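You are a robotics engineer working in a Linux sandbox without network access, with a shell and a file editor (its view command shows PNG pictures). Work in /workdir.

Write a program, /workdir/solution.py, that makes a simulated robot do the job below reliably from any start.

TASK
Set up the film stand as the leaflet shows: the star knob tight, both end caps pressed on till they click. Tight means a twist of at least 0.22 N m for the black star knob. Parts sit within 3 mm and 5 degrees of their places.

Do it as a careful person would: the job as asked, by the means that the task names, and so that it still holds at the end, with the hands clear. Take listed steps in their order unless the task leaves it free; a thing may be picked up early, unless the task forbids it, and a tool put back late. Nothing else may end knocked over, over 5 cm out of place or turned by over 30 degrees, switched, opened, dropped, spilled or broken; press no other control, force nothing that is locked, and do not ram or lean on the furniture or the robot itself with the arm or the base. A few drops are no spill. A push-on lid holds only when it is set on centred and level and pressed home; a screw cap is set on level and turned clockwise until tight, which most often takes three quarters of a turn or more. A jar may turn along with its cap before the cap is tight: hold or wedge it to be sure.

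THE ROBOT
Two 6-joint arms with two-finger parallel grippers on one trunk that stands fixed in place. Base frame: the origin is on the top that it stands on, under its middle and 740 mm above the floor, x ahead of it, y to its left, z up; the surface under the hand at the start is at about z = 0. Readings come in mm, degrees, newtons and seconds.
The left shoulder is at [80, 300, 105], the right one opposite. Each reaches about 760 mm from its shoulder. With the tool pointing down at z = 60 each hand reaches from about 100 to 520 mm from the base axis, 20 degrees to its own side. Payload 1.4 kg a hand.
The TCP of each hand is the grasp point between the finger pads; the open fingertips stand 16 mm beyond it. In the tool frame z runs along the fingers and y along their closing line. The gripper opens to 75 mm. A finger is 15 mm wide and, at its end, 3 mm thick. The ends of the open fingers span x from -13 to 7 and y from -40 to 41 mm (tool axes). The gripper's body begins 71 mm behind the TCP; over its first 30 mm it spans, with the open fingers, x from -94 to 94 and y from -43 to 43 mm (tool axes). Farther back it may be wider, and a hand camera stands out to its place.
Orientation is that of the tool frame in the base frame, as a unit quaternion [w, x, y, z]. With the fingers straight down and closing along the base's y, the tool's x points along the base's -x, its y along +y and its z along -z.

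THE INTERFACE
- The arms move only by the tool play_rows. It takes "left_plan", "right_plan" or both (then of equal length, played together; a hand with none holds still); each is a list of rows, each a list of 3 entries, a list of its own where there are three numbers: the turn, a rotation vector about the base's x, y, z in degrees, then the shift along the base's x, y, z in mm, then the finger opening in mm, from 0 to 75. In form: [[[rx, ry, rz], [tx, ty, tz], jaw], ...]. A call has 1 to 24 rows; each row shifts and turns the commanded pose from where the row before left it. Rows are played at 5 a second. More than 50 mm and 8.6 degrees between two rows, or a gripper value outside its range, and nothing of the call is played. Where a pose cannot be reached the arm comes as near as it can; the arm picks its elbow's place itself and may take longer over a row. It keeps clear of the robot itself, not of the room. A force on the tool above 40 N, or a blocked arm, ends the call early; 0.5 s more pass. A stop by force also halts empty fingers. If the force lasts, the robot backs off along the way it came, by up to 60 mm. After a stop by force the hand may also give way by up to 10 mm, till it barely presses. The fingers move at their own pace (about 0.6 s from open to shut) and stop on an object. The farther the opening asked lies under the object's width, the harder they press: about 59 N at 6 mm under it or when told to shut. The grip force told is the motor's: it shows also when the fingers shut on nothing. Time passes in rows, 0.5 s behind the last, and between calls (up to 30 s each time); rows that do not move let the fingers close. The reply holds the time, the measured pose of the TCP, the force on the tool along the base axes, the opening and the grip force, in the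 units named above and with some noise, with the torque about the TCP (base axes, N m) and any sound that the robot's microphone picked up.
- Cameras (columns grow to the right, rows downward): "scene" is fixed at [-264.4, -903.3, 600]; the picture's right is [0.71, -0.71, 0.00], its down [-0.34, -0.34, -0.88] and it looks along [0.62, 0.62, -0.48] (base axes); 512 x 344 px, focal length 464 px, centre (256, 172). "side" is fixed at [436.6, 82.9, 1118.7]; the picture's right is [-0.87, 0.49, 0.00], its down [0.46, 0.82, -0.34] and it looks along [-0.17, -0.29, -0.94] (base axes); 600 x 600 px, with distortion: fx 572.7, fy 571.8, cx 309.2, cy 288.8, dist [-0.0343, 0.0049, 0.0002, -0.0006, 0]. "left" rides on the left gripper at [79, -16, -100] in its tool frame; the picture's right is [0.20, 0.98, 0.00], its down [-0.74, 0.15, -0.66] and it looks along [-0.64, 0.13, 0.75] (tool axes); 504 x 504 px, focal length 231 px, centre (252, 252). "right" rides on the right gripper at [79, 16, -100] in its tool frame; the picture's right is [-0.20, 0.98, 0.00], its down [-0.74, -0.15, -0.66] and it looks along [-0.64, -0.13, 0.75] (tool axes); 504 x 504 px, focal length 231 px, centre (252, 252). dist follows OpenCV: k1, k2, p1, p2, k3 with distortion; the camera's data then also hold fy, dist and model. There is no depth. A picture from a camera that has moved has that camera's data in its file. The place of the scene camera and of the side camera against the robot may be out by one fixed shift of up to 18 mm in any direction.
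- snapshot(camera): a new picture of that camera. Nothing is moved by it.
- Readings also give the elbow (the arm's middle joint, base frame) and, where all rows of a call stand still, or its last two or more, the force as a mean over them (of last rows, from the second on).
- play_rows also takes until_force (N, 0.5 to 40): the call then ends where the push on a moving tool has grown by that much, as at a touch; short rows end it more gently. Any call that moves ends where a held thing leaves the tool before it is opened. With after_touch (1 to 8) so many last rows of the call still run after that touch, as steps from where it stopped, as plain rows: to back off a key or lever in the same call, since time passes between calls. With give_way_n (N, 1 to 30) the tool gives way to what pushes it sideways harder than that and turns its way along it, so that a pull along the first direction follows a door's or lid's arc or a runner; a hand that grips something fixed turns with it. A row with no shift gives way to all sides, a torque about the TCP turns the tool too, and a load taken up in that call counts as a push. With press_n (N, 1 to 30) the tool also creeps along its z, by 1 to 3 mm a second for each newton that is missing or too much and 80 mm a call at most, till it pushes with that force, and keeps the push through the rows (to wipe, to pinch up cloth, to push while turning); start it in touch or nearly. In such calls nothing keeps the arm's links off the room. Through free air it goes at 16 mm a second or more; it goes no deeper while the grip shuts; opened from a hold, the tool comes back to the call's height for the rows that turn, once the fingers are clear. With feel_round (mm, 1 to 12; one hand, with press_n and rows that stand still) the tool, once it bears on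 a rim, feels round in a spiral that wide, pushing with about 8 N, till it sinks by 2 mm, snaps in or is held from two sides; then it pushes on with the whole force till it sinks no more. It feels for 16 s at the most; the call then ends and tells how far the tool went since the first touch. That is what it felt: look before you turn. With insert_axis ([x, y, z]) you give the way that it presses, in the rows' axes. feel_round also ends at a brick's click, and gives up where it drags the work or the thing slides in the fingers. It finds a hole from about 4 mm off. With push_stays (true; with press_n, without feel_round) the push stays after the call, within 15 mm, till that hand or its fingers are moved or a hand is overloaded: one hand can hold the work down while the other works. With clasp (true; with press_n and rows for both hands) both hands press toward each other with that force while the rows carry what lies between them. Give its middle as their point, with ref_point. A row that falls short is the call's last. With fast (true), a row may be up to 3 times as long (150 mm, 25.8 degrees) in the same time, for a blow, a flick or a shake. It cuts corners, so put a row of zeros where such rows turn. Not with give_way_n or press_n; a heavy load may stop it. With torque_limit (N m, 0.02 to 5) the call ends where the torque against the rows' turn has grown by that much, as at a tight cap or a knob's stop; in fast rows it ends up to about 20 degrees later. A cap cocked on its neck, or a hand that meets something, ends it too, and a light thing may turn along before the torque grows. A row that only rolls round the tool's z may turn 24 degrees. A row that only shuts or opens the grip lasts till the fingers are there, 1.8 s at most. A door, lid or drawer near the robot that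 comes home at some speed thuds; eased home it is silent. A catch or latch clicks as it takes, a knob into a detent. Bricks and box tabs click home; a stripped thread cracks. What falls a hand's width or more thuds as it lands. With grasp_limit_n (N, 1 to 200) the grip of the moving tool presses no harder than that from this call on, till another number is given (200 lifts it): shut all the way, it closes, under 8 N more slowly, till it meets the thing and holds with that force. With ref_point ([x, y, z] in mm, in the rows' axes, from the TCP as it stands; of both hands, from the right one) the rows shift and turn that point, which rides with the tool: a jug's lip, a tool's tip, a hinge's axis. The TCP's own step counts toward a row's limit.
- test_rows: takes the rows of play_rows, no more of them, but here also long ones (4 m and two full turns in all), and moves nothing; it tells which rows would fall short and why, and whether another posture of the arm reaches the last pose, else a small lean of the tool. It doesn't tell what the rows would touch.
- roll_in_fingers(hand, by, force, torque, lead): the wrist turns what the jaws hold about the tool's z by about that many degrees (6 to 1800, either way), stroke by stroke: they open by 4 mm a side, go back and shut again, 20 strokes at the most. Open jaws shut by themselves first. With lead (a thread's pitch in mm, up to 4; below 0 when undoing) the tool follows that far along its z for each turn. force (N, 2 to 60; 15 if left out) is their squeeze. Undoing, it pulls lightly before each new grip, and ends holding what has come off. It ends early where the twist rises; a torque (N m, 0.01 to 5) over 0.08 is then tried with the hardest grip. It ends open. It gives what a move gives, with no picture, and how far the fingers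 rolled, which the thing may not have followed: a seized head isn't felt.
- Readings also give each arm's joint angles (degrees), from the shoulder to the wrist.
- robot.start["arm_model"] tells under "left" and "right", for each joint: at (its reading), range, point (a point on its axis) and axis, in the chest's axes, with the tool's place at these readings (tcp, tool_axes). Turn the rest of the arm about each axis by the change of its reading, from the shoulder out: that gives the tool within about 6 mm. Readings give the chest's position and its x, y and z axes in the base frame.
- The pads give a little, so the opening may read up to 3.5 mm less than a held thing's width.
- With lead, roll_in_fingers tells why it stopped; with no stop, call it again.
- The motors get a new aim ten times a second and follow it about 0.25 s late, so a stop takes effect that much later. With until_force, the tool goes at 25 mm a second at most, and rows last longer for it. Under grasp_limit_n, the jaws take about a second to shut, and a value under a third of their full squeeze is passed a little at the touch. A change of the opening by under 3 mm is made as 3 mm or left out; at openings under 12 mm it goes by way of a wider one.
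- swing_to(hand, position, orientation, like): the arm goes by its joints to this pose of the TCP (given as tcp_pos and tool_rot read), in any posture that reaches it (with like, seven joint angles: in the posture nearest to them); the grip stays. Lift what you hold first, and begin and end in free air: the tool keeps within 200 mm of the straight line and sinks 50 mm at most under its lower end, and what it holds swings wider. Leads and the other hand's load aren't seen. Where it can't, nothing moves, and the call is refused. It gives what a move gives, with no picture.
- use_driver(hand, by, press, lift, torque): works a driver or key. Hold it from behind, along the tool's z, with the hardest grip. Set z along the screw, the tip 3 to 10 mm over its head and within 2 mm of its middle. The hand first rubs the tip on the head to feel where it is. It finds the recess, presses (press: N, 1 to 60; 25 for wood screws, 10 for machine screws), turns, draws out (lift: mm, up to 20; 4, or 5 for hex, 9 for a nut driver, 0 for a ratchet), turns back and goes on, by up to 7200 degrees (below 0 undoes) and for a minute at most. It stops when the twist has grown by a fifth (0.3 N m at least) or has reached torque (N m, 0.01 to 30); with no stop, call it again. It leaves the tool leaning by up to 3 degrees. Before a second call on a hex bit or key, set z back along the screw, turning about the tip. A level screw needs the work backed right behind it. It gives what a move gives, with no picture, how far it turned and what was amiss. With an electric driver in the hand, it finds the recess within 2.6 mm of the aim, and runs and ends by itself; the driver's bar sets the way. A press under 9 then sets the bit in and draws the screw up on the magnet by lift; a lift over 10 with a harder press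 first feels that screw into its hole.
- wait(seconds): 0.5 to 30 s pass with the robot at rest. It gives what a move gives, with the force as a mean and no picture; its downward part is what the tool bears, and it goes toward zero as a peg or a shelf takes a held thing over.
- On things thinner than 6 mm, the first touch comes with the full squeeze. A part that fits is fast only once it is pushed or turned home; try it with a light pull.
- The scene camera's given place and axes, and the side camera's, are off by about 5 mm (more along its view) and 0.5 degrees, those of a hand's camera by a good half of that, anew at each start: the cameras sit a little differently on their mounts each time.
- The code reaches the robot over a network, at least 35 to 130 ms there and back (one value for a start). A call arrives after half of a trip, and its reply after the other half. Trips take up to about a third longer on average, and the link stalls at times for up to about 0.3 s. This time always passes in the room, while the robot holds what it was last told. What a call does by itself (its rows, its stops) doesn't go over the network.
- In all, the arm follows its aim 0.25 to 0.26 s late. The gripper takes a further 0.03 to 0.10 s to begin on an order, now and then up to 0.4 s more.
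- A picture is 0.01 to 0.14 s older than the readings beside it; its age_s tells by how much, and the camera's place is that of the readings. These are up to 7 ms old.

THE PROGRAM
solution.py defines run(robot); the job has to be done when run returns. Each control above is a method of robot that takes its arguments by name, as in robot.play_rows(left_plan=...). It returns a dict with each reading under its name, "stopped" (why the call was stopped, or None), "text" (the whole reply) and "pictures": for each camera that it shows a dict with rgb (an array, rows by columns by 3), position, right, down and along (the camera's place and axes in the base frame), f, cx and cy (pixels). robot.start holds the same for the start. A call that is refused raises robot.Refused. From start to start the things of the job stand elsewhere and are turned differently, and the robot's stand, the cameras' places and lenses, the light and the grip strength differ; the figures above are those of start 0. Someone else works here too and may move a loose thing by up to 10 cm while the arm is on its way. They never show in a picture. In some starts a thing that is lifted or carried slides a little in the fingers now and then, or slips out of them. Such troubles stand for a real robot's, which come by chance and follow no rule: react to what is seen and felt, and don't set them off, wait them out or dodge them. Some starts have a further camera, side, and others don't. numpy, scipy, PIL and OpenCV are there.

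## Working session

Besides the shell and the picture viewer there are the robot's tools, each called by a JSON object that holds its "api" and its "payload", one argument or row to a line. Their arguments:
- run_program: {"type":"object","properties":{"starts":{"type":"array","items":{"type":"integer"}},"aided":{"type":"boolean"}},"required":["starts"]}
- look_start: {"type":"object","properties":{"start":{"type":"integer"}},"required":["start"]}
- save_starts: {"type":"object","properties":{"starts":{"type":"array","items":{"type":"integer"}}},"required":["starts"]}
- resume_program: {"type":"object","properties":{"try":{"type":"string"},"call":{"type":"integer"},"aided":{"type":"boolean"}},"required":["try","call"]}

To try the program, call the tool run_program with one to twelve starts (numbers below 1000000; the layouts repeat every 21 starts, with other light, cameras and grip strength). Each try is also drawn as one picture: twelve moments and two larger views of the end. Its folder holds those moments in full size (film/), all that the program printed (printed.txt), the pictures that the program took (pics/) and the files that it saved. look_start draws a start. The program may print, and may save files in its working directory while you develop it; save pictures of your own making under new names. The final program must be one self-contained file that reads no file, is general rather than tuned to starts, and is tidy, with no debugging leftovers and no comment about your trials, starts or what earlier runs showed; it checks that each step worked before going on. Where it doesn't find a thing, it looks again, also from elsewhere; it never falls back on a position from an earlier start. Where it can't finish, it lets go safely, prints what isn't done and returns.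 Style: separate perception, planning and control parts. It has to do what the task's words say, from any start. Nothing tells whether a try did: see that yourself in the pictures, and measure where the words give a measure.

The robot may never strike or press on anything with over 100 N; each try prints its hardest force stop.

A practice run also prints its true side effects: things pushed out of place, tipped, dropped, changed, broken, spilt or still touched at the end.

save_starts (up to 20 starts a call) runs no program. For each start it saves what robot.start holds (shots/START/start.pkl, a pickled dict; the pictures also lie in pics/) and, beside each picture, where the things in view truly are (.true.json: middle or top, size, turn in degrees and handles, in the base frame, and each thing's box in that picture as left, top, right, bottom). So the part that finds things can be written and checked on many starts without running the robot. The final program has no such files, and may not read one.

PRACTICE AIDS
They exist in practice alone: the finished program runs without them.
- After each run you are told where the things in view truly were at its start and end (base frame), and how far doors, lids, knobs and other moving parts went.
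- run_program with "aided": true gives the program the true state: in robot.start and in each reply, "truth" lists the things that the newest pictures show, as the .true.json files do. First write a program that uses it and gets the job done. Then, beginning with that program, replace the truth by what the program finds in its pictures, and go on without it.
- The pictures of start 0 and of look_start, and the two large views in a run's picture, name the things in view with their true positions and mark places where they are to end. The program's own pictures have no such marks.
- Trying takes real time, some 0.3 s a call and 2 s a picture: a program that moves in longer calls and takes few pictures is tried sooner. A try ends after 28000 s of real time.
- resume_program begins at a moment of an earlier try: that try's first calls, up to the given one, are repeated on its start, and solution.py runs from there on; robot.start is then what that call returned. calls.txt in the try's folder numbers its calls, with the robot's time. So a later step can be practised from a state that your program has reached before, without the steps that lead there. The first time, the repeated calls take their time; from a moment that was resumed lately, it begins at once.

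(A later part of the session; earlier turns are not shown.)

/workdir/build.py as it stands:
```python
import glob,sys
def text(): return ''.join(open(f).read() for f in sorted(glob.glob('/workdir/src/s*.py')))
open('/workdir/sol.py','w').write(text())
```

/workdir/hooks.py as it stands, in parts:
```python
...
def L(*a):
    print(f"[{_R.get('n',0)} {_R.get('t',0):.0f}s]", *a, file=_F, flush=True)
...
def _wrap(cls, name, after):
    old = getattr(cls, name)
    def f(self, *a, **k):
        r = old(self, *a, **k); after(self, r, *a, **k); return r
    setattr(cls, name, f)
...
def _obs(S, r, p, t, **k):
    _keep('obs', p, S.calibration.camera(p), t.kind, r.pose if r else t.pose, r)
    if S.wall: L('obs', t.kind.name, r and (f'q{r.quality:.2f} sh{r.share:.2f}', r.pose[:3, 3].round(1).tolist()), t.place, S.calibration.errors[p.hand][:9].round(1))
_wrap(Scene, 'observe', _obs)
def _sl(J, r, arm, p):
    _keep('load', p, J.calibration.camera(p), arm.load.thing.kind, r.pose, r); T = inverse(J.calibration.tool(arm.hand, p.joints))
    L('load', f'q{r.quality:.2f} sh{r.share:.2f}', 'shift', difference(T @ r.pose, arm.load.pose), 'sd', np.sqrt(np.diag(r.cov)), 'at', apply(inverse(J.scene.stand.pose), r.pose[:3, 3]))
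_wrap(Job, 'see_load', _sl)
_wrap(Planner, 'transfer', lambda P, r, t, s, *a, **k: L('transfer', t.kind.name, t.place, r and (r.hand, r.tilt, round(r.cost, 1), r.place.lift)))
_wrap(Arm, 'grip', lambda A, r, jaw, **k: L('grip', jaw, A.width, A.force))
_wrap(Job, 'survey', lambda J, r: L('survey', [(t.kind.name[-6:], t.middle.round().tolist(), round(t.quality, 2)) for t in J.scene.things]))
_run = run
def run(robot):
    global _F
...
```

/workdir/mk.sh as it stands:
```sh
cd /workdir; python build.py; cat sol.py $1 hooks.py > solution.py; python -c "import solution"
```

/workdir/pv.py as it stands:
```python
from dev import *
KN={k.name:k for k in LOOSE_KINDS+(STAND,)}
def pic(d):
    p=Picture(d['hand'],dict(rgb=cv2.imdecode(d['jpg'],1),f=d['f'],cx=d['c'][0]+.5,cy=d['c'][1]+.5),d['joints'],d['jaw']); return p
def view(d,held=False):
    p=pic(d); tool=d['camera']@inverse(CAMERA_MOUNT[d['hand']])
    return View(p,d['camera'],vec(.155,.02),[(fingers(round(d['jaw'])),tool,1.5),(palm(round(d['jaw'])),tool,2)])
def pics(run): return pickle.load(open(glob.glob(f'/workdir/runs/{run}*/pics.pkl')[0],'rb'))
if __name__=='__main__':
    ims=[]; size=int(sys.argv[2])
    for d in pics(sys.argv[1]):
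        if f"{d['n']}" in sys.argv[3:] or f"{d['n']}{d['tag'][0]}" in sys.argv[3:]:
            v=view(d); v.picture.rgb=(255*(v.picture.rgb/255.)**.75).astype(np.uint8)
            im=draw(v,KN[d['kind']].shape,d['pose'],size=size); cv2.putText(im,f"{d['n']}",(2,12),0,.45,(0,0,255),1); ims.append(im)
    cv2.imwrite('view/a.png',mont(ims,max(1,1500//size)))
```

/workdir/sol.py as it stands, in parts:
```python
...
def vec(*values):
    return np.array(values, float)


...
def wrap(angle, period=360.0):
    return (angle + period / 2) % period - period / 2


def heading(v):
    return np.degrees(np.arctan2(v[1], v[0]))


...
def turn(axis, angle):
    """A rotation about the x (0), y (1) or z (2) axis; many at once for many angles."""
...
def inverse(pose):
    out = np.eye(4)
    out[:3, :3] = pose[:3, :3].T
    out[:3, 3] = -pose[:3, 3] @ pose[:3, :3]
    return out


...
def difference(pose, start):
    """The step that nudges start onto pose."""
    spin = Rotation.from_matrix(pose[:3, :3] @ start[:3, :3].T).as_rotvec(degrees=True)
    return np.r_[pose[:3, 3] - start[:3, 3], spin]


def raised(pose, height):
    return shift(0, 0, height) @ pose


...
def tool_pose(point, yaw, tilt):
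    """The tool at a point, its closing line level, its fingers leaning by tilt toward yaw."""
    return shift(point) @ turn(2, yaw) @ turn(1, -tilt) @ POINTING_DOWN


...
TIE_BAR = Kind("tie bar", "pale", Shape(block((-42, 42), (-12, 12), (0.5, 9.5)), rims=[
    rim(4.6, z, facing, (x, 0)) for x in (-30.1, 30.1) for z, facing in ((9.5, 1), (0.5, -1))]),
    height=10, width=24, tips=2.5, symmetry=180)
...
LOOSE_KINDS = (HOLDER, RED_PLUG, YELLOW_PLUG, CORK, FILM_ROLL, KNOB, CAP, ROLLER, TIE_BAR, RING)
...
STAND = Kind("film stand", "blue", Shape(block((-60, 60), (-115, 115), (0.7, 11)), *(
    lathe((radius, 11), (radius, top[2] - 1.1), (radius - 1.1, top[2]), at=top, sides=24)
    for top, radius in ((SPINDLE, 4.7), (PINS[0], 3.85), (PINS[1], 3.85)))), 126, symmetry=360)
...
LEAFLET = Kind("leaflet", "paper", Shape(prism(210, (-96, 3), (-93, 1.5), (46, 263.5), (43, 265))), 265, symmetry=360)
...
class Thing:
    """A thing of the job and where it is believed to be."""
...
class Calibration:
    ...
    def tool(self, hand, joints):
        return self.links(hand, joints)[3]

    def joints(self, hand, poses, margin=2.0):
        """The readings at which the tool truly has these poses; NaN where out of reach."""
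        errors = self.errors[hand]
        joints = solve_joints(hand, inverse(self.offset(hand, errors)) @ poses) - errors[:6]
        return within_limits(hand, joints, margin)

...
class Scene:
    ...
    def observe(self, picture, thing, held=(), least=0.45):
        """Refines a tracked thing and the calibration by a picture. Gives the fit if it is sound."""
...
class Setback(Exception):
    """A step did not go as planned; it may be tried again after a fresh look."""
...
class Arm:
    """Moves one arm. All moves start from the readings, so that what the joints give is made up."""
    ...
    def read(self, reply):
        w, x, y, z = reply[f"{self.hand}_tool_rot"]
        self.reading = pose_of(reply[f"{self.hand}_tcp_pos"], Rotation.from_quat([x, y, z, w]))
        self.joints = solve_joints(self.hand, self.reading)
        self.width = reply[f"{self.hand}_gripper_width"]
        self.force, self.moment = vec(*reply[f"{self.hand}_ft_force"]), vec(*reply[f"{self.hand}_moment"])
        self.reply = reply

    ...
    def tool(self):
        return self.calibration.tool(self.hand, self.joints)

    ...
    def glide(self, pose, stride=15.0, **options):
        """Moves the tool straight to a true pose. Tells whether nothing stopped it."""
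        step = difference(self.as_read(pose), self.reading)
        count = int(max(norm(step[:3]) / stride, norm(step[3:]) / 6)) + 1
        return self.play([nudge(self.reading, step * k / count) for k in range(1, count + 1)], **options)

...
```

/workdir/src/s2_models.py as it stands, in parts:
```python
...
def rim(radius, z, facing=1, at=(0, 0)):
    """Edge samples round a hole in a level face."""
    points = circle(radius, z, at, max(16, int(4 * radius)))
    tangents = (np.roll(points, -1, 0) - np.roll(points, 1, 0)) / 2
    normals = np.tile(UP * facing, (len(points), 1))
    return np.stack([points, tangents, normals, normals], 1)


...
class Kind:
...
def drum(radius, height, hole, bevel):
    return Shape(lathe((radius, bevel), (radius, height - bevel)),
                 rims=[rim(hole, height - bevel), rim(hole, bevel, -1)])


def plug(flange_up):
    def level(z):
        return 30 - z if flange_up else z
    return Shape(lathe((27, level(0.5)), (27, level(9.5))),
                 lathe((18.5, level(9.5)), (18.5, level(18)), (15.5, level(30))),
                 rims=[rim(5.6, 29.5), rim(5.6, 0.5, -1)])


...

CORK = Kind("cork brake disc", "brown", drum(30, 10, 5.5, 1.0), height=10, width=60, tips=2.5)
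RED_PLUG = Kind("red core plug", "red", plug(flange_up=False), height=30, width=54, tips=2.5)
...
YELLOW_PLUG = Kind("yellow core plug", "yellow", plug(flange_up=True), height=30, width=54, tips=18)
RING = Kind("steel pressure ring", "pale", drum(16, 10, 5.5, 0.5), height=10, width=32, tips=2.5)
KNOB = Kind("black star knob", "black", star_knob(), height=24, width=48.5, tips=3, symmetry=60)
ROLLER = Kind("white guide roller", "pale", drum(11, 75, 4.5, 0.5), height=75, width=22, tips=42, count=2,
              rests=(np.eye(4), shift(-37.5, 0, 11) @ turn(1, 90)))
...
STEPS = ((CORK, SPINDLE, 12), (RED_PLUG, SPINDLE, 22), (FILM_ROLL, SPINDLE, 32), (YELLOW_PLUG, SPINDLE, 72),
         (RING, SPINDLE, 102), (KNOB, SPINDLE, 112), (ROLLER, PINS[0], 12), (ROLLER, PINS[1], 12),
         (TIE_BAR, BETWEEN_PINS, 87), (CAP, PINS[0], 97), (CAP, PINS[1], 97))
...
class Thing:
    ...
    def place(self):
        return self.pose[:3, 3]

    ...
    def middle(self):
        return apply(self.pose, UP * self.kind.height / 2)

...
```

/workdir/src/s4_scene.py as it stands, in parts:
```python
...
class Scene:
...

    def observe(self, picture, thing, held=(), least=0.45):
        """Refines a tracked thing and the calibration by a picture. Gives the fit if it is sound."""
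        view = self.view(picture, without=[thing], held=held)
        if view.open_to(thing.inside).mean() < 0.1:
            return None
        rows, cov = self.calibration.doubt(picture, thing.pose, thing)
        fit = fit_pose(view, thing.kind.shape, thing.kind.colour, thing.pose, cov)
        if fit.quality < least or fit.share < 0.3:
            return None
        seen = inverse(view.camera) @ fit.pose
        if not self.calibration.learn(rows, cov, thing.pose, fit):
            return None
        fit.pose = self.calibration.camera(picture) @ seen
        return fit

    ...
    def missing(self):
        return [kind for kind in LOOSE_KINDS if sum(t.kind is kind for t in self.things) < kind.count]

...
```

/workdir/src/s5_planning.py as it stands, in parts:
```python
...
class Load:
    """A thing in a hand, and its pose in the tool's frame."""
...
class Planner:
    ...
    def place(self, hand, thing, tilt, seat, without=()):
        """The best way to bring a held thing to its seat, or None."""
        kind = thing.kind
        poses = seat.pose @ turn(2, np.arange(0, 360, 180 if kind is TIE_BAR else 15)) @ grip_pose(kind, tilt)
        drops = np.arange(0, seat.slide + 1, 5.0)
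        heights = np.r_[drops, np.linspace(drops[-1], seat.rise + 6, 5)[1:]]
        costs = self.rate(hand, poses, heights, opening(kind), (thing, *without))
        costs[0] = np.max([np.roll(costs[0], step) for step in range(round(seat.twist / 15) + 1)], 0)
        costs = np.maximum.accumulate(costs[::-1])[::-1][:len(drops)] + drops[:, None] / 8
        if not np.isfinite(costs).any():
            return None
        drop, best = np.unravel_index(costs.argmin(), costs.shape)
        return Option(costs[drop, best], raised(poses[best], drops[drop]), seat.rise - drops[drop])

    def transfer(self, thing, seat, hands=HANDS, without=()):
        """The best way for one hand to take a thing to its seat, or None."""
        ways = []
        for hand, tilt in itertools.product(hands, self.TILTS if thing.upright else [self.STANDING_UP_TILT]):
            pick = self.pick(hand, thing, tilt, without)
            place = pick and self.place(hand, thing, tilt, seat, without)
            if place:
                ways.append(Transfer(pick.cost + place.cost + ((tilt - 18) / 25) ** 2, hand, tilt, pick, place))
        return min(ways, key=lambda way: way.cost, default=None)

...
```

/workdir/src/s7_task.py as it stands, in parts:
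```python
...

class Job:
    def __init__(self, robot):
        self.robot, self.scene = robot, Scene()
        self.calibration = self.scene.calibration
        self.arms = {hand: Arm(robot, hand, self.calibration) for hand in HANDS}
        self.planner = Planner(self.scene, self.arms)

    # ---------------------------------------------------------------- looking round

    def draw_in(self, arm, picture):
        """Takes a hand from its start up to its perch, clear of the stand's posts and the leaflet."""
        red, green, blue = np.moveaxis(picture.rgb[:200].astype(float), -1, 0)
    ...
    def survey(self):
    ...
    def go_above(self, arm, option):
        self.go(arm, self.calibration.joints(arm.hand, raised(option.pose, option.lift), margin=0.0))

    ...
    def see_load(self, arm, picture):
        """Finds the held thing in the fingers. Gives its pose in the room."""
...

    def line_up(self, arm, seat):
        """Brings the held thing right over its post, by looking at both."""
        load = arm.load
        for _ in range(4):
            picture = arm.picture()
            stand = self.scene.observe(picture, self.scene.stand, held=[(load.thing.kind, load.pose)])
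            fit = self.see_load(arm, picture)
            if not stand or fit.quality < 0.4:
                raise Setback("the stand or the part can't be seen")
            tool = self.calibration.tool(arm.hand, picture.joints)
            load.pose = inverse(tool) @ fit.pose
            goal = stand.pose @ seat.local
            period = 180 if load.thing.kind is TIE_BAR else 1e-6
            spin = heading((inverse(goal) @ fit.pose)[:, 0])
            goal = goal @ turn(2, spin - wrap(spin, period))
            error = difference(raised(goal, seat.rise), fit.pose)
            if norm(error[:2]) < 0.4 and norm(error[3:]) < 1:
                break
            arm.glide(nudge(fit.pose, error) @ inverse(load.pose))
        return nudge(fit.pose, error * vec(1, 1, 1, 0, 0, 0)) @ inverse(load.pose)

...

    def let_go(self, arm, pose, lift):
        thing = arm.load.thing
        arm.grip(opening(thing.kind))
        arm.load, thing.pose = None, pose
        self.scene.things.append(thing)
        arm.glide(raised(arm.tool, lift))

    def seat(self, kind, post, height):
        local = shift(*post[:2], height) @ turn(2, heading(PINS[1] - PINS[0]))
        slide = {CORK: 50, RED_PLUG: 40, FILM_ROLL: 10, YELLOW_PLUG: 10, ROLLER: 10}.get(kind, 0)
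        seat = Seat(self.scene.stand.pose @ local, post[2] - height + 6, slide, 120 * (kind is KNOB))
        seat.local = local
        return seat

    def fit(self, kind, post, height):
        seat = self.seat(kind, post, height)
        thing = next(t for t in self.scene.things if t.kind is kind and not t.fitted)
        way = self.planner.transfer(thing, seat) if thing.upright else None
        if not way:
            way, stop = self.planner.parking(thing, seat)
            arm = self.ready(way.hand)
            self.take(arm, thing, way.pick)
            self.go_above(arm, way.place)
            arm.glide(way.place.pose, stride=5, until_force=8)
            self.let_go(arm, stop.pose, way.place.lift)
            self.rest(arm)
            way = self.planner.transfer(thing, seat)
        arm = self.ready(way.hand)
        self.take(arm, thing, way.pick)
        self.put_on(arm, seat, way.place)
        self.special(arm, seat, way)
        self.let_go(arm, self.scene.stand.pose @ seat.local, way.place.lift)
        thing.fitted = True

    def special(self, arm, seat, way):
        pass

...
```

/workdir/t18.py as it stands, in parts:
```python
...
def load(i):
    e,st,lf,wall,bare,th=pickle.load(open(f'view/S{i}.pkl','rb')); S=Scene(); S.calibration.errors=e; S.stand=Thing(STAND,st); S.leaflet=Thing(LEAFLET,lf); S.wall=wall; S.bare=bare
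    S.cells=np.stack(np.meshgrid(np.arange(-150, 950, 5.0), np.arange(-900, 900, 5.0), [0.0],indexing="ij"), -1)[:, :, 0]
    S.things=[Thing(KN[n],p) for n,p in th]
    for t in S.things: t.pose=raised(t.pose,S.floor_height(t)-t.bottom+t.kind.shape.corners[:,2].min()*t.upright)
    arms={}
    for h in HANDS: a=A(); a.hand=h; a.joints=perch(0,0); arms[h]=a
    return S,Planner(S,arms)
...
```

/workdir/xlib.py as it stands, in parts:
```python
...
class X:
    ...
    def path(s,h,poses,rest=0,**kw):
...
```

View /workdir/view/a.png

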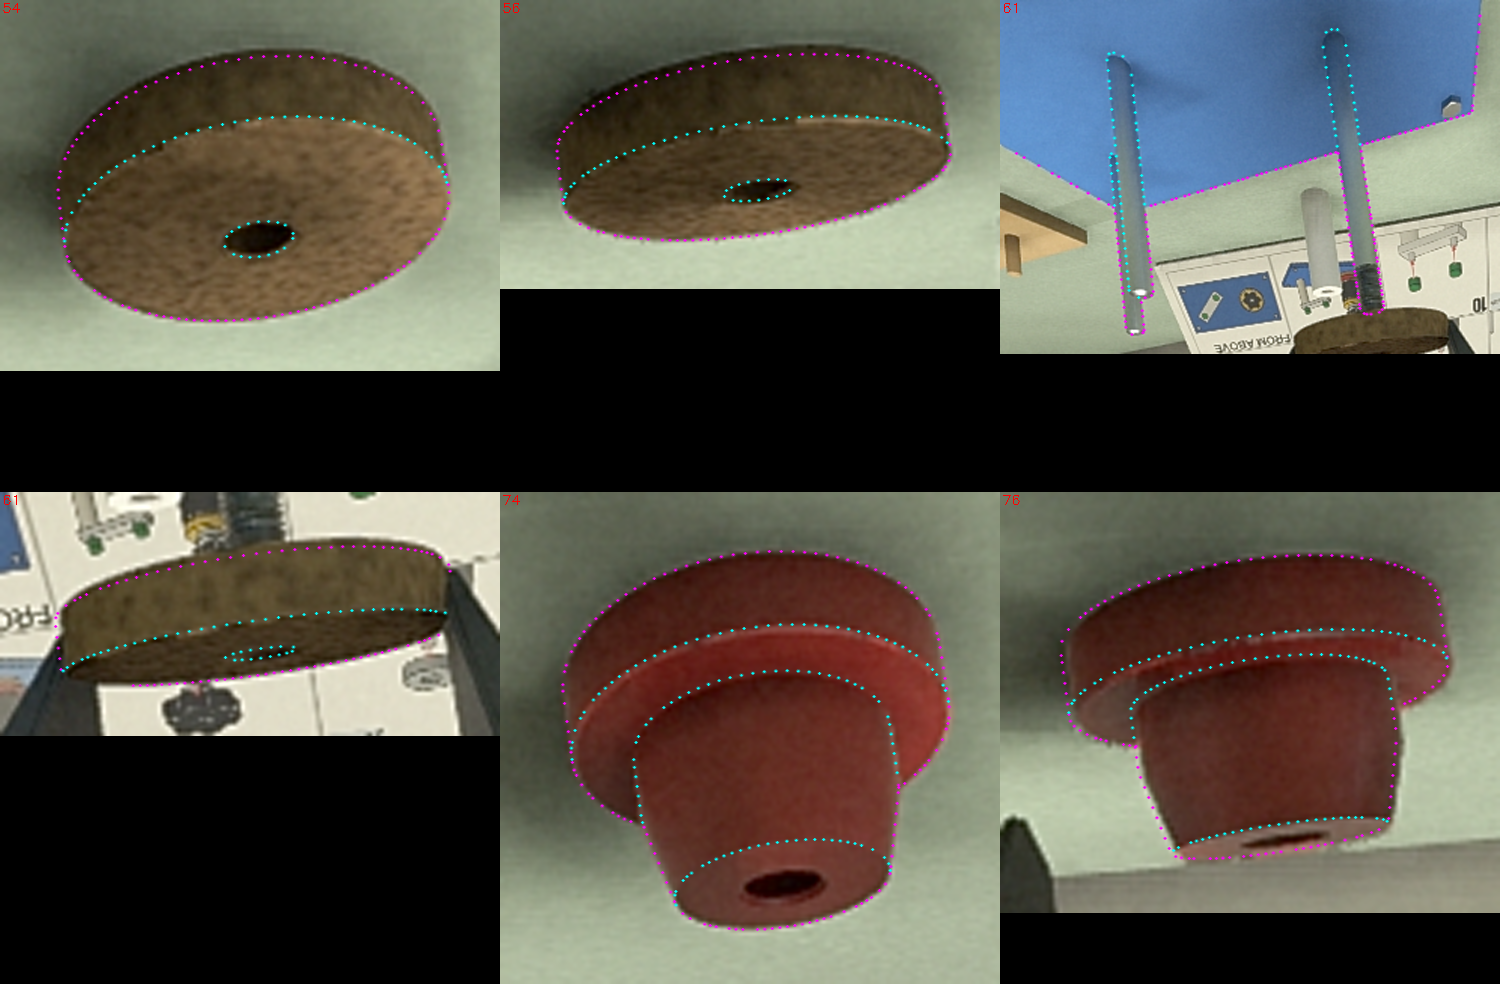

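```bash
cd /workdir && python - <<'E'
s=open('src/s2_models.py').read()
s=s.replace("drum(30, 10, 5.5, 1.0)","drum(30, 10, 5.5, 0.1)").replace("drum(16, 10, 5.5, 0.5)","drum(16, 10, 5.5, 0.3)").replace("drum(11, 75, 4.5, 0.5)","drum(11, 75, 4.5, 0.3)")
s=s.replace("rims=[rim(5.6, 29.5), rim(5.6, 0.5, -1)]","rims=[rim(5.6, level(30), 1 - 2 * flange_up), rim(5.6, level(0.3), 2 * flange_up - 1)]").replace("(27, level(0.5)), (27, level(9.5))","(27, level(0.3)), (27, level(9.7))").replace("(18.5, level(9.5))","(18.5, level(9.7))")
open('src/s2_models.py','w').write(s)
s=open('src/s5_planning.py').read()
s=s.replace("((tilt - 18) / 25) ** 2","((tilt - 8) / 14) ** 2")
open('src/s5_planning.py','w').write(s)
s=open('src/s4_scene.py').read()
s=s.replace("held=(), least=0.45","held=(), least=0.3")
open('src/s4_scene.py','w').write(s)
s=open('src/s7_task.py').read()
s=s.replace("fit.quality < 0.4","fit.quality < 0.25")
open('src/s7_task.py','w').write(s)
s=open('hooks.py').read()
s=s.replace("L('survey', [(t.kind.name[-6:], t.middle.round().tolist(), round(t.quality, 2)) for t in J.scene.things])","L('survey', len(J.scene.things), [k.name for k in J.scene.missing()], 'minq', min(t.quality for t in J.scene.things))")
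s=s.replace("r and (r.hand, r.tilt, round(r.cost, 1), r.place.lift)","r and f'{r.hand} {r.tilt} cost {r.cost:.1f} lift {r.place.lift:.0f}/{s.rise:.0f}'")
s=s.replace("r and (f'q{r.quality:.2f} sh{r.share:.2f}', r.pose[:3, 3].round(1).tolist()), t.place, S.calibration.errors[p.hand][:9].round(1))","r and f'q{r.quality:.2f} sh{r.share:.2f} {r.pose[:3, 3].round(1)}', t.place.round(1))")
s=s.replace("'shift', difference(T @ r.pose, arm.load.pose), 'sd', np.sqrt(np.diag(r.cov)), 'at'","'shift', difference(T @ r.pose, arm.load.pose).round(1), 'at'")
open('hooks.py','w').write(s)
E
cat > x1.py <<'E'

def run(robot):
    job = Job(robot)
    job.survey()
    for step in STEPS[:6]:
        if step[0] is KNOB: job.special=lambda *a: 1/0
        job.fit(*step)
E
bash mk.sh x1.py
```

```text
(no output)
```

{"api": "run_program", "payload": {
  "starts": [0]
}}

```text
start 0: the program ran to its end; ended at 147 s after 86 calls; force stops 0; side effects: film lower is still touched; picture: runs/013_start0/film.png
truly, at the start (base frame, mm): cork brake disc middle [344.0, 16.0, 5.0], turned -126.0 degrees; red core plug middle [520.0, 46.0, 15.0], turned 92.0 degrees; black film roll middle [454.0, -71.0, 30.0], turned 80.0 degrees; yellow core plug middle [146.0, -27.0, 15.0], turned 171.0 degrees; steel pressure ring middle [390.0, 150.0, 5.0], turned -4.0 degrees; white guide roller middle [481.0, -252.0, 38.0], turned 125.0 degrees; white guide roller middle [253.0, -227.0, 38.0], turned -173.0 degrees; tie bar middle [238.0, -198.0, 5.0], turned 162.0 degrees; black star knob middle [371.0, -678.0, 12.0], turned -105.0 degrees; green end cap middle [250.0, -327.0, 8.0], turned -105.0 degrees; green end cap middle [266.0, -587.0, 8.0], turned 151.0 degrees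; roller holder middle [420.0, -485.0, 20.0], turned -90.0 degrees; leaflet middle [634.0, -231.0, 133.0], turned -97.0 degrees
truly, at the end (base frame, mm): cork brake disc middle [370.0, -200.0, 17.0], turned -168.0 degrees; red core plug middle [371.0, -200.0, 148.0], turned 84.0 degrees; black film roll middle [454.0, -71.0, 30.0], turned 80.0 degrees; yellow core plug middle [146.0, -27.0, 15.0], turned 171.0 degrees; steel pressure ring middle [390.0, 150.0, 5.0], turned -4.0 degrees; white guide roller middle [481.0, -252.0, 38.0], turned 125.0 degrees; white guide roller middle [253.0, -227.0, 38.0], turned -173.0 degrees; tie bar middle [238.0, -198.0, 5.0], turned 162.0 degrees; black star knob middle [371.0, -678.0, 12.0], turned -105.0 degrees; green end cap middle [250.0, -327.0, 8.0], turned -105.0 degrees; green end cap middle [266.0, -587.0, 8.0], turned 151.0 degrees; leaflet middle [634.0, -231.0, 133.0], turned -97.0 degrees; roller holder middle [420.0, -485.0, 20.0], turned -90.0 degrees
_on(arm, seat, way.place)
    ~~~~~~~~~~~^^^^^^^^^^^^^^^^^^^^^^
  File "solution.py", line 1428, in put_on
    above = self.line_up(arm, seat)
  File "solution.py", line 1413, in line_up
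    raise Setback("the stand or the part can't be seen")
<run_path>.Setback: the stand or the part can't be seen
```

```bash
cd /workdir && cat > lg.sh <<'E'
cut -c1-${2:-200} $(ls -d /workdir/runs/$1*/ | head -1)log.txt | grep -v "^  *File\|^    [a-z~^]\|^  *[~^]"
E
bash lg.sh 013 | grep -v "grip\|obs film" | tail -60
```

```text
[52 74s] survey 12 [] minq 0.7208531023950544
[52 74s] transfer cork brake disc [347.31  17.36   0.  ] right 8 cost 8.1 lift 75/120
[54 107s] obs cork brake disc q0.96 sh1.00 [345.3  18.3   0.4] [345.2  18.    0.2]
[56 109s] obs cork brake disc q0.93 sh1.00 [344.6  19.8   0.5] [345.1  18.9   0.2]
[57 111s]    r 5 [ -2.   -0.9 -17.1] {'until_force': 12} [343.9, 21.8, 18.8] F [3.0, 2.9, 2.9] M [0.02, 0.11, -0.02] w 75.0 []
[61 118s] load q0.95 sh0.85 shift [-0.4 -0.3 -0.1 -0.2 -0.4  0. ] at [ -0.68  53.84 134.22]
[63 119s] load q0.93 sh0.85 shift [-0.  -0.   0.1 -0.  -0.   0. ] at [  0.13  54.74 133.49]
[65 120s] load q0.94 sh0.85 shift [-0.   0.   0.  -0.1 -0.   0. ] at [ -0.47  54.38 131.18]
[67 122s] load q0.92 sh0.85 shift [ 0.  0. -0.  0.  0.  0.] at [  0.26  55.21 132.12]
[68 124s]    r 7 [ -0.6  -0.2 -11.9] {'until_force': 8} [369.8, -197.9, 138.8] F [3.0, 0.7, 0.8] M [-0.02, 0.03, 0.04] w 58.7 []
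[69 127s]    r 14 [ -0.1  -0.3 -64.1] {'until_force': 8} [370.5, -198.6, 76.1] F [-0.6, -0.2, -0.4] M [-0.03, 0.03, 0.05] w 58.7 []
[71 130s] transfer red core plug [521.09  48.85   0.  ] right 32 cost 8.4 lift 90/110
[73 134s] obs red core plug q0.79 sh1.00 [522.2  47.1   0.3] [522.1  46.9   0. ]
[75 135s] obs red core plug q0.38 sh1.00 [522.4  47.    0.3] [522.2  46.9   0. ]
[76 137s]    r 5 [ -1.4   0.5 -17.6] {'until_force': 12} [516.9, 45.8, 23.4] F [1.8, 0.3, 0.1] M [0.02, 0.05, -0.03] w 70.7 []
[80 143s] load q0.27 sh0.92 shift [-2.1 -0.2  0.4 -0.  -0.4  0. ] at [ -2.32  53.9  131.77]
[82 144s] load q0.28 sh0.92 shift [-0.  -0.1 -0.1  0.1 -0.  -0. ] at [  0.04  53.94 131.44]
[84 146s] load q0.26 sh0.92 shift [ 0.   0.  -0.1  0.   0.1 -0. ] at [ -0.04  54.92 131.9 ]
[86 147s] load q0.23 sh0.92 shift [ 0.1  0.  -0.2  0.  -0.1  0. ] at [  1.12  56.29 133.47]
[86 147s] Traceback (most recent call last):
<run_path>.Setback: the stand or the part can't be seen

[86 147s] real 100.61435508728027
```

```bash
cd /workdir && python -W ignore pv.py 013 500 61l 73 75 80l 86l 86o
```

```text
(no output)
```

View /workdir/view/a.png

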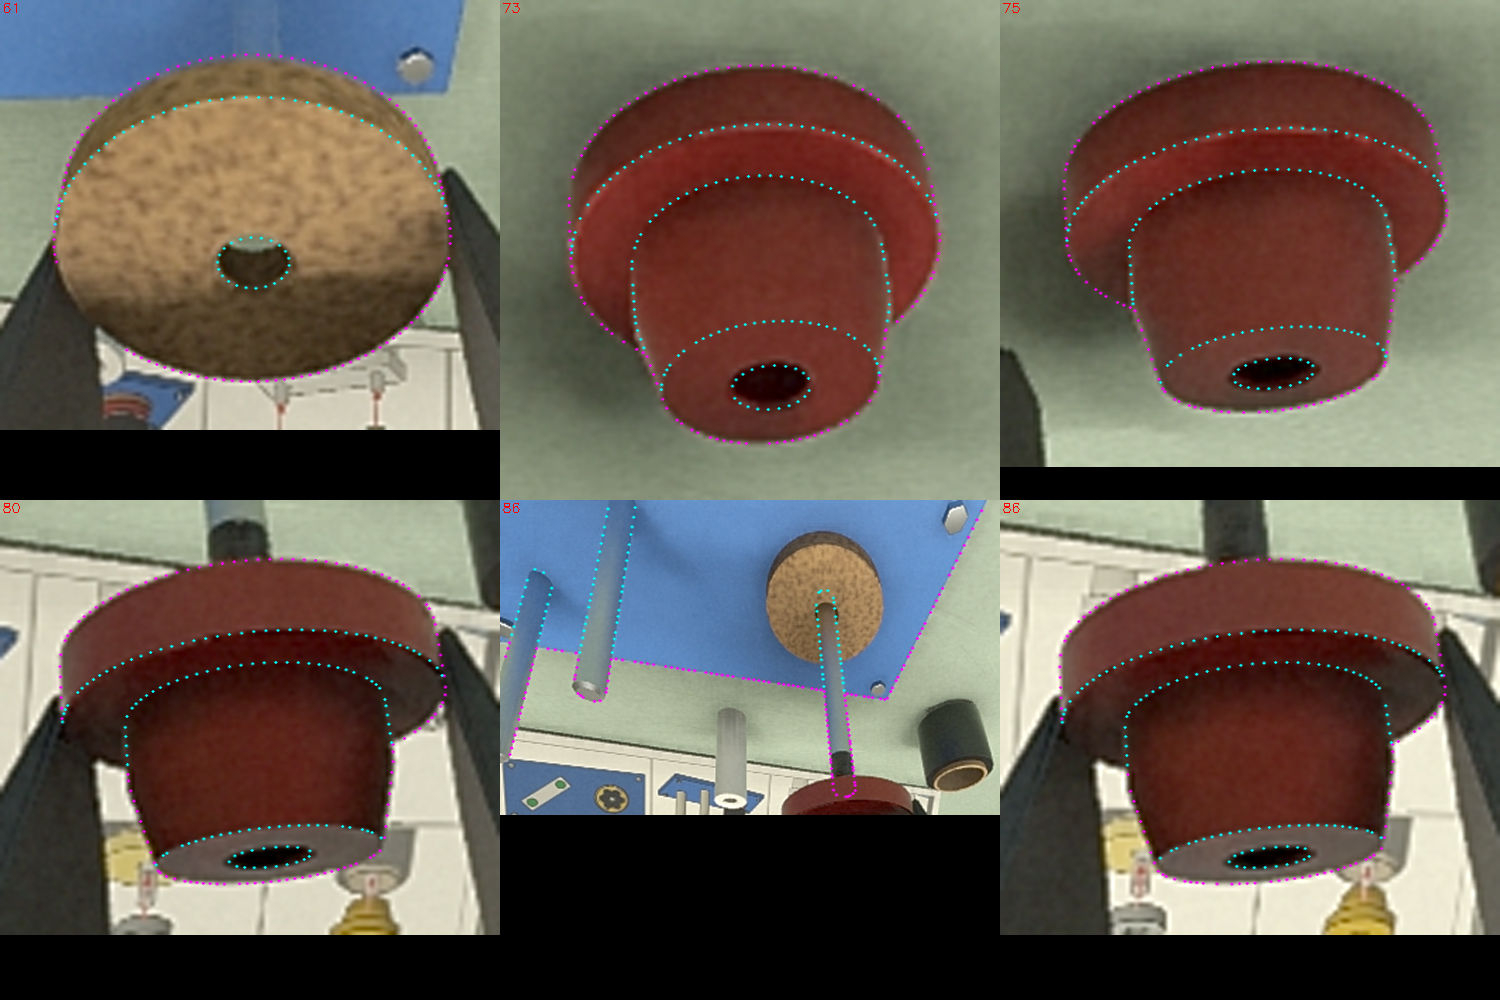

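```bash
cd /workdir && sed -i 's/"red": lambda: (green < -0.35) \& (warm > 0.15)/"red": lambda: (green < -0.24) \& (warm > 0.07)/' src/s3_vision.py && cat > x2.py <<'E'

def run(robot):
    job = Job(robot); a=job.arms['left']
    T=tool_pose(vec(360,330,150),0,12); a.glide(T); p0=a.reading[:3,3].copy(); q0=a.joints.copy()
    def mv(d,n=1,rest=1,**k):
        a.read(robot.play_rows(left_plan=[[[0,0,0],list(map(float,np.array(d)/n)),75.]]*n+[[[0,0,0],[0,0,0],75.]]*rest,**k)); return (a.reading[:3,3]-p0).round(1).tolist()
    L('zero',*[mv((0,0,0)) for _ in range(6)])
    for _ in range(3): a.read(robot.wait(seconds=1)); L('wait',(a.reading[:3,3]-p0).round(1))
    for d in ((.5,0,0),(-.5,0,0),(0,.5,0),(0,-.5,0)): L(d,*[mv(d) for _ in range(7)])
    for rest in (0,1,4,8):
        L('down/up rest',rest,*[mv((0,0,s*10),5,rest) for s in (-1,1,-1,1,-1,1)])
    L('steps',*[mv((0,0,-2)) for _ in range(8)])
    print(a.reply['text'],file=_F)
E
bash mk.sh x2.py
```

```text
(no output)
```

{"api": "run_program", "payload": {
  "starts": [0]
}}

```text
start 0: the program ran to its end; ended at 105 s after 70 calls; force stops 0; side effects: none; picture: runs/014_start0/film.png
truly, at the start (base frame, mm): cork brake disc middle [344.0, 16.0, 5.0], turned -126.0 degrees; red core plug middle [520.0, 46.0, 15.0], turned 92.0 degrees; black film roll middle [454.0, -71.0, 30.0], turned 80.0 degrees; yellow core plug middle [146.0, -27.0, 15.0], turned 171.0 degrees; steel pressure ring middle [390.0, 150.0, 5.0], turned -4.0 degrees; white guide roller middle [481.0, -252.0, 38.0], turned 125.0 degrees; white guide roller middle [253.0, -227.0, 38.0], turned -173.0 degrees; tie bar middle [238.0, -198.0, 5.0], turned 162.0 degrees; black star knob middle [371.0, -678.0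, 12.0], turned -105.0 degrees; green end cap middle [250.0, -327.0, 8.0], turned -105.0 degrees; green end cap middle [266.0, -587.0, 8.0], turned 151.0 degrees; roller holder middle [420.0, -485.0, 20.0], turned -90.0 degrees; leaflet middle [634.0, -231.0, 133.0], turned -97.0 degrees
truly, at the end (base frame, mm): cork brake disc middle [344.0, 16.0, 5.0], turned -126.0 degrees; red core plug middle [520.0, 46.0, 15.0], turned 92.0 degrees; black film roll middle [454.0, -71.0, 30.0], turned 80.0 degrees; yellow core plug middle [146.0, -27.0, 15.0], turned 171.0 degrees; steel pressure ring middle [390.0, 150.0, 5.0], turned -4.0 degrees; white guide roller middle [481.0, -252.0, 38.0], turned 125.0 degrees; white guide roller middle [253.0, -227.0, 38.0], turned -173.0 degrees; tie bar middle [238.0, -198.0, 5.0], turned 162.0 degrees; black star knob middle [371.0, -678.0, 12.0], turned -105.0 degrees; green end cap middle [250.0, -327.0, 8.0], turned -105.0 degrees; green end cap middle [266.0, -587.0, 8.0], turned 151.0 degrees; roller holder middle [420.0, -485.0, 20.0], turned -90.0 degrees; leaflet middle [634.0, -231.0, 133.0], turned -97.0 degrees
```

```bash
cd /workdir && bash lg.sh 014 250 | head -24
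```

```text
[7 8s] zero [0.0, 0.0, 0.0] [-0.1, 0.0, -0.1] [-0.1, 0.0, -0.1] [-0.1, 0.1, -0.1] [-0.1, 0.1, -0.1] [-0.1, 0.1, -0.1]
[8 10s] wait [-0.2  0.1 -0.1]
[9 11s] wait [-0.2  0.1 -0.1]
[10 13s] wait [-0.2  0.1 -0.1]
[17 20s] (0.5, 0, 0) [-0.2, 0.1, -0.1] [-0.2, 0.1, 0.0] [0.9, 0.0, 1.0] [1.4, -0.1, 1.0] [1.7, 0.3, 0.7] [1.7, 0.4, 0.7] [2.5, 0.6, 0.8]
[24 27s] (-0.5, 0, 0) [2.6, 0.6, 0.8] [2.6, 0.6, 0.9] [2.5, 0.8, 0.9] [2.0, 0.5, 0.5] [1.9, 0.5, 0.5] [1.1, 0.3, 0.0] [0.4, 0.0, 0.7]
[31 34s] (0, 0.5, 0) [0.3, 0.0, 0.7] [0.1, 0.6, 0.7] [0.2, 0.7, 0.7] [0.0, 0.9, 0.6] [0.3, 3.2, 0.8] [0.2, 3.2, 0.8] [0.2, 3.7, 0.8]
[38 42s] (0, -0.5, 0) [0.1, 3.7, 0.8] [-0.3, 3.6, 0.5] [-0.1, 3.2, 0.6] [0.0, 2.6, 0.8] [0.0, 2.2, 0.8] [0.0, 1.8, 0.8] [0.0, 1.3, 0.7]
[44 52s] down/up rest 0 [0.1, 1.1, -8.6] [1.1, 1.4, 0.0] [-0.7, 0.9, -9.3] [0.5, 1.9, -0.6] [-0.6, 0.7, -9.8] [0.7, 0.8, -0.2]
[50 63s] down/up rest 1 [-1.1, 0.8, -9.8] [1.6, 1.5, 0.1] [-0.4, 1.0, -9.3] [0.6, 0.4, 0.5] [-1.0, 0.7, -9.5] [0.7, 0.6, 0.6]
[56 77s] down/up rest 4 [-0.8, 0.4, -8.9] [0.2, 0.9, 0.3] [-0.7, 0.6, -8.7] [0.4, 0.8, 0.5] [-0.6, 0.3, -8.3] [1.1, 1.0, 0.6]
[62 97s] down/up rest 8 [-0.7, 0.2, -8.7] [0.8, 0.8, 0.5] [-0.6, 0.4, -8.9] [0.7, 0.4, 0.6] [-0.6, 0.8, -8.8] [1.2, 0.9, 0.5]
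[70 105s] steps [0.7, 0.9, -0.9] [-0.5, 0.4, -3.5] [0.0, 0.9, -5.3] [-0.2, 0.8, -7.1] [-0.3, 0.4, -9.4] [-0.4, 0.5, -11.4] [-0.2, 0.8, -13.0] [-0.4, 0.4, -15.1]
time_s: 105.1
left_tcp_pos: [359.3, 330.3, 134.4]
left_tool_rot: [0.101, 0.001, 0.995, 0.003]
left_ft_force: [1.5, 0.0, 1.4]
left_moment: [0.02, 0.05, 0.01]
left_gripper_width: 75.0
left_gripper_force: 0.0
left_joint angles: [-5.5, 5.1, 0.0, 96.3, 67.0, 89.1, -5.5]
left_elbow: [103.0, 304.0, 368.2]
right_tcp_pos: [398.7, -297.5, 131.2]
right_tool_rot: [0.002, 0.001, 1.0, 0.003]
```

```bash
cd /workdir
python - <<'E'
s=open('src/s7_task.py').read()
a=s.index('    def line_up('); b=s.index('    def let_go')
s=s[:a]+'''    def aim(self, arm, seat):
        """Looks at the held thing and the stand together. Gives the tool's pose that seats the thing."""
        load, picture = arm.load, arm.picture()
        stand = self.scene.observe(picture, self.scene.stand, held=[(load.thing.kind, load.pose)])
        fit = self.see_load(arm, picture)
        if not stand or fit.quality < 0.25:
            raise Setback("the stand or the part can't be seen")
        load.pose = inverse(self.calibration.tool(arm.hand, picture.joints)) @ fit.pose
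        goal = stand.pose @ seat.local
        spin = heading((inverse(goal) @ fit.pose)[:, 0])
        if load.thing.kind is TIE_BAR:
            spin -= wrap(spin, 180)
        return goal @ turn(2, spin) @ inverse(load.pose)

    def put_on(self, arm, seat, option):
        self.go_above(arm, option)
        top = seat.rise - self.HOVER
        seated = self.aim(arm, seat)
        arm.glide(raised(seated, top + 7))
        seated = self.aim(arm, seat)
        for height in (4.5, 2.5):
            arm.glide(raised(seated, top + height), rest=0)
        arm.glide(raised(seated, top - 6), stride=2, until_force=8)
        arm.glide(raised(seated, seat.rise - option.lift), stride=5, until_force=8)
        return seated

'''+s[b:]
s=s.replace("class Job:\n","class Job:\n    HOVER = 11\n\n").replace("post[2] - height + 6","post[2] - height + self.HOVER")
s=s.replace("        self.put_on(arm, seat, way.place)\n        self.special(arm, seat, way)","        seated = self.put_on(arm, seat, way.place)\n        self.special(arm, seat, seated)")
open('src/s7_task.py','w').write(s)
s=open('src/s5_planning.py').read()
s=s.replace("seat.rise + 6","seat.rise + 2")
open('src/s5_planning.py','w').write(s)
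s=open('hooks.py').read()
s=s.replace("_run = run\n",'''_KN = {k.name: k for k in LOOSE_KINDS + (STAND, LEAFLET)}
def save_state(J, tag, **extra):
    S = J.scene; C = S.calibration
    T = [S.stand, S.leaflet] + S.things + [a.load.thing for a in J.arms.values() if a.load]
    T += [t for t in C.things if t not in T]
    d = dict(T=[(t.kind.name, t.pose, t.quality, t.fitted) for t in T], n=len(S.things), tracked=[T.index(t) for t in C.things], cov=C.cov, errors=C.errors,
             tones=S.tones, wall=S.wall, bare=np.packbits(S.bare), arms={h: (a.mount, a.jaw, a.load and (T.index(a.load.thing), a.load.pose), {k: v for k, v in a.reply.items() if k not in ('pictures', 'truth')}) for h, a in J.arms.items()}, extra=extra)
    _pk.dump(d, open(f"state{_R['n']}.pkl", 'wb')); L('STATE', tag)
def load_state(robot, path):
    import glob; d = _pk.load(open(glob.glob(path)[0], 'rb')); init = Arm.__init__
    def fake(a, robot, hand, cal):
        a.robot, a.hand, a.calibration = robot, hand, cal; a.mount, a.jaw, a.load, r = d['arms'][hand]; a.read(r)
    Arm.__init__ = fake; J = Job(robot); Arm.__init__ = init; S = J.scene; C = S.calibration
    T = [Thing(_KN[n], p, q, f) for n, p, q, f in d['T']]; S.stand, S.leaflet, S.things = T[0], T[1], T[2:2 + d['n']]
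    C.things, C.cov, C.errors = [T[i] for i in d['tracked']], d['cov'], d['errors']; S.tones, S.wall = d['tones'], d['wall']
    S.cells = np.stack(np.meshgrid(np.arange(-150, 950, 5.0), np.arange(-900, 900, 5.0), [0.0], indexing="ij"), -1)[:, :, 0]
    S.bare = np.unpackbits(d['bare'])[:S.cells[..., 0].size].reshape(S.cells.shape[:2]).astype(bool)
    for a in J.arms.values():
        if a.load: a.load = Load(T[a.load[0]], a.load[1])
    _R['n'] = int(path.split('state')[-1][:-4])
    return J, d['extra']
_wrap(Job, 'survey', lambda J, r: save_state(J, 'survey'))
_wrap(Job, 'fit', lambda J, r, k, *a: save_state(J, 'fitted ' + k.name))
_wrap(Job, 'take', lambda J, r, a, t, *b: save_state(J, 'taken ' + t.kind.name))
_run = run
''')
open('hooks.py','w').write(s)
E
cat > x1.py <<'E'

def run(robot):
    job = Job(robot)
    job.survey()
    def sp(arm,seat,seated):
        L('rel',difference(arm.tool,seated))
        if arm.load.thing.kind is KNOB: save_state(job,'knob on',seated=seated); 1/0
    job.special=sp
    for step in STEPS[:6]:
        job.fit(*step)
E
bash mk.sh x1.py
```

```text
(no output)
```

{"api": "run_program", "payload": {
  "starts": [0]
}}

```text
start 0: the program ran to its end; ended at 236 s after 141 calls; force stops 0; side effects: none; picture: runs/015_start0/film.png
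truly, at the start (base frame, mm): cork brake disc middle [344.0, 16.0, 5.0], turned -126.0 degrees; red core plug middle [520.0, 46.0, 15.0], turned 92.0 degrees; black film roll middle [454.0, -71.0, 30.0], turned 80.0 degrees; yellow core plug middle [146.0, -27.0, 15.0], turned 171.0 degrees; steel pressure ring middle [390.0, 150.0, 5.0], turned -4.0 degrees; white guide roller middle [481.0, -252.0, 38.0], turned 125.0 degrees; white guide roller middle [253.0, -227.0, 38.0], turned -173.0 degrees; tie bar middle [238.0, -198.0, 5.0], turned 162.0 degrees; black star knob middle [371.0, -678.0, 12.0], turned -105.0 degrees; green end cap middle [250.0, -327.0, 8.0], turned -105.0 degrees; green end cap middle [266.0, -587.0, 8.0], turned 151.0 degrees; roller holder middle [420.0, -485.0, 20.0], turned -90.0 degrees; leaflet middle [634.0, -231.0, 133.0], turned -97.0 degrees
truly, at the end (base frame, mm): cork brake disc middle [370.0, -200.0, 17.0], turned -168.0 degrees; red core plug middle [369.0, -201.0, 37.0], turned 86.0 degrees; black film roll middle [370.0, -200.0, 62.0], turned 62.0 degrees; yellow core plug middle [370.0, -200.0, 87.0], turned 103.0 degrees; steel pressure ring middle [370.0, -200.0, 107.0], turned -51.0 degrees; white guide roller middle [481.0, -252.0, 38.0], turned 125.0 degrees; white guide roller middle [253.0, -227.0, 38.0], turned -173.0 degrees; tie bar middle [238.0, -198.0, 5.0], turned 162.0 degrees; black star knob middle [371.0, -678.0, 12.0], turned -105.0 degrees; green end cap middle [250.0, -327.0, 8.0], turned -105.0 degrees; green end cap middle [266.0, -587.0, 8.0], turned 151.0 degrees; roller holder middle [420.0, -485.0, 20.0], turned -90.0 degrees
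ick)
    ~~~~~~~~~^^^^^^^^^^^^^^^^^^^^^^
  File "solution.py", line 1516, in f
    r = old(self, *a, **k); after(self, r, *a, **k); return r
  File "solution.py", line 1385, in take
    raise Setback(f"the {kind.name} is not where it was")
<run_path>.Setback: the black star knob is not where it was
```

```bash
cd /workdir && bash lg.sh 015 | grep -v "obs film st\|STATE t\|grip [67]" | tail -n +10 | cut -c1-170
```

```text
[66 124s]    r 5 [-0.8  0.4 -7.8] {'until_force': 8} [370.7, -199.9, 137.9] F [0.6, 0.4, -0.6] M [-0.05, 0.03, -0.06] w 58.7 []
[67 127s]    r 14 [ -1.    0.1 -63.8] {'until_force': 8} [370.2, -199.0, 74.8] F [1.1, 0.7, 0.2] M [0.0, 0.01, -0.03] w 58.7 []
[67 127s] rel [ 0.51  0.81 45.72  0.43 -0.05  0.06]
[69 130s] STATE fitted cork brake disc
[69 130s] transfer red core plug [520.97  49.6    0.  ] right 32 cost 8.4 lift 95/115
[71 133s] obs red core plug q0.80 sh1.00 [520.5  48.3   0.8] [520.3  48.    0.2]
[73 135s] obs red core plug q0.82 sh1.00 [521.2  48.3   0.8] [520.7  48.1   0.2]
[74 137s]    r 5 [ -0.2   1.3 -15.8] {'until_force': 12} [517.8, 45.1, 25.2] F [-0.2, 0.7, 0.6] M [-0.04, 0.01, -0.05] w 70.7 []
[75 138s] grip 0.0 52.6 [1.4 1.5 1.6]
[78 143s] load q0.67 sh0.92 shift [-1.4 -0.2  0.4 -0.1 -0.3  0. ] at [ -1.17  53.59 134.99]
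[80 144s] load q0.68 sh0.92 shift [-0. -0.  0. -0. -0.  0.] at [ -1.26  53.58 133.3 ]
[83 148s]    r 6 [-0.  -0.8 -8.9] {'until_force': 8} [366.7, -199.9, 142.5] F [0.0, -0.5, 1.1] M [0.0, 0.01, 0.01] w 52.6 []
[84 152s]    r 17 [ -0.8  -1.3 -78.2] {'until_force': 8} [366.3, -201.2, 64.5] F [-0.4, 0.8, 0.8] M [-0.01, 0.0, 0.01] w 52.6 []
[84 152s] rel [ 0.44 -0.01 20.23 -0.06  0.    0.23]
[86 156s] STATE fitted red core plug
[86 156s] transfer black film roll [458.94 -68.99   0.  ] right 16 cost 3.0 lift 105/105
[88 158s] obs black film roll q0.78 sh1.00 [456.1 -68.8  -1.2] [456.4 -68.4  -0.5]
[90 160s] obs black film roll q0.70 sh1.00 [455.9 -66.8  -1. ] [456.3 -67.6  -0.7]
[91 162s]    r 5 [ -0.1   0.1 -17.6] {'until_force': 12} [455.0, -66.6, 42.1] F [0.3, -0.8, 0.9] M [0.05, -0.01, 0.03] w 70.7 []
[92 163s] grip 0.0 54.0 [-1.5 -1.   1. ]
[95 168s] load q0.61 sh0.89 shift [-1.  -0.5  1.1  0.  -0.1 -0.1] at [ -1.52  55.75 139.01]
[97 169s] load q0.63 sh0.89 shift [-0. -0. -0.  0. -0. -0.] at [ -0.11  53.34 133.19]
[100 173s]    r 6 [-1.3 -0.1 -8.9] {'until_force': 8} [369.0, -200.1, 162.0] F [1.8, 2.1, 1.0] M [0.0, 0.03, 0.0] w 54.0 []
[101 178s]    r 19 [  0.3   0.8 -87.5] {'until_force': 8} [369.8, -199.1, 75.0] F [-1.0, -0.4, -0.1] M [-0.02, 0.04, 0.02] w 54.0 []
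[101 178s] rel [ 0.54  0.19  0.43  0.15 -0.38 -0.05]
[103 181s] STATE fitted black film roll
[103 181s] transfer yellow core plug [148.43 -26.     0.  ] right 8 cost 2.3 lift 65/65
[105 185s] obs yellow core plug q0.88 sh1.00 [146.8 -23.7   0.5] [146.9 -23.8   0.3]
[107 186s] obs yellow core plug q0.95 sh1.00 [145.5 -23.5   0.5] [146.2 -23.8   0.4]
[108 188s]    r 5 [ -0.6  -0.9 -18.6] {'until_force': 12} [143.7, -19.0, 34.7] F [0.4, -0.3, -0.1] M [-0.03, -0.02, 0.01] w 72.9 []
[109 190s] grip 0.0 52.6 [ 0.2 -1.4  0.6]
[112 196s] load q0.94 sh0.87 shift [-0.7 -0.1 -0.5 -0.3 -0.4 -0. ] at [ -0.88  55.59 141.03]
[114 198s] load q0.91 sh0.87 shift [ 0.2  0.  -0.3 -0.2  0.2 -0. ] at [ -0.2   54.81 134.54]
[117 201s]    r 6 [-0.6  0.  -8.2] {'until_force': 8} [371.1, -198.7, 151.7] F [2.6, 0.3, 0.6] M [0.03, 0.01, -0.02] w 52.6 []
[118 204s]    r 11 [ -0.4   0.4 -47.3] {'until_force': 8} [370.9, -198.5, 105.8] F [0.8, 0.8, 1.4] M [0.01, -0.02, -0.04] w 52.6 []
[118 204s] rel [ 0.21 -0.21  1.36 -0.13 -0.06 -0.03]
[120 207s] STATE fitted yellow core plug
[120 207s] transfer steel pressure ring [390.63 153.01   0.  ] right 32 cost 5.1 lift 35/35
[122 210s] obs steel pressure ring q0.61 sh1.00 [391.  153.2   0.7] [391.  152.9   0.2]
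[124 212s] obs steel pressure ring q0.51 sh1.00 [391.5 152.8   0.9] [391.1 152.6   0.3]
[125 214s]    r 5 [ -2.2  -1.3 -19.8] {'until_force': 12} [388.4, 151.5, 24.8] F [-0.7, -0.1, 0.9] M [-0.04, 0.04, -0.01] w 48.7 []
[126 215s] grip 0.0 30.8 [0.3 2.  2.4]
[129 220s] load q0.64 sh0.81 shift [-1.5 -0.3  0.1 -0.  -1.6 -0. ] at [  0.87  55.17 141.41]
[131 222s] load q0.65 sh0.80 shift [-0.3 -0.   0.4 -0.1 -0.1  0. ] at [ -1.97  54.45 133.05]
[134 226s]    r 7 [ -0.2  -0.2 -10. ] {'until_force': 8} [366.4, -198.2, 140.6] F [0.6, -1.0, 1.1] M [0.01, 0.05, 0.03] w 30.8 []
[135 227s]    r 5 [ -0.9  -0.8 -17.3] {'until_force': 8} [366.7, -198.5, 122.9] F [1.1, 0.4, 3.0] M [0.0, -0.01, -0.01] w 30.8 []
[135 227s] rel [ 1.2   0.53 -0.44 -0.01 -0.31 -0.17]
[136 229s] grip 49 48.9 [-0.2  0.9 -0.4]
[137 230s] STATE fitted steel pressure ring
[137 230s] transfer black star knob [ 378.76 -684.33    0.  ] right 16 cost 3.1 lift 25/25
[139 234s] obs black star knob q0.70 sh1.00 [ 374.7 -684.5    1.7] [ 374.5 -683.8    0.7]
[141 236s] obs black star knob None [ 374.5 -683.8    0.7]
[141 236s] Traceback (most recent call last):
<run_path>.Setback: the black star knob is not where it was

[141 236s] real 164.94144749641418
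```

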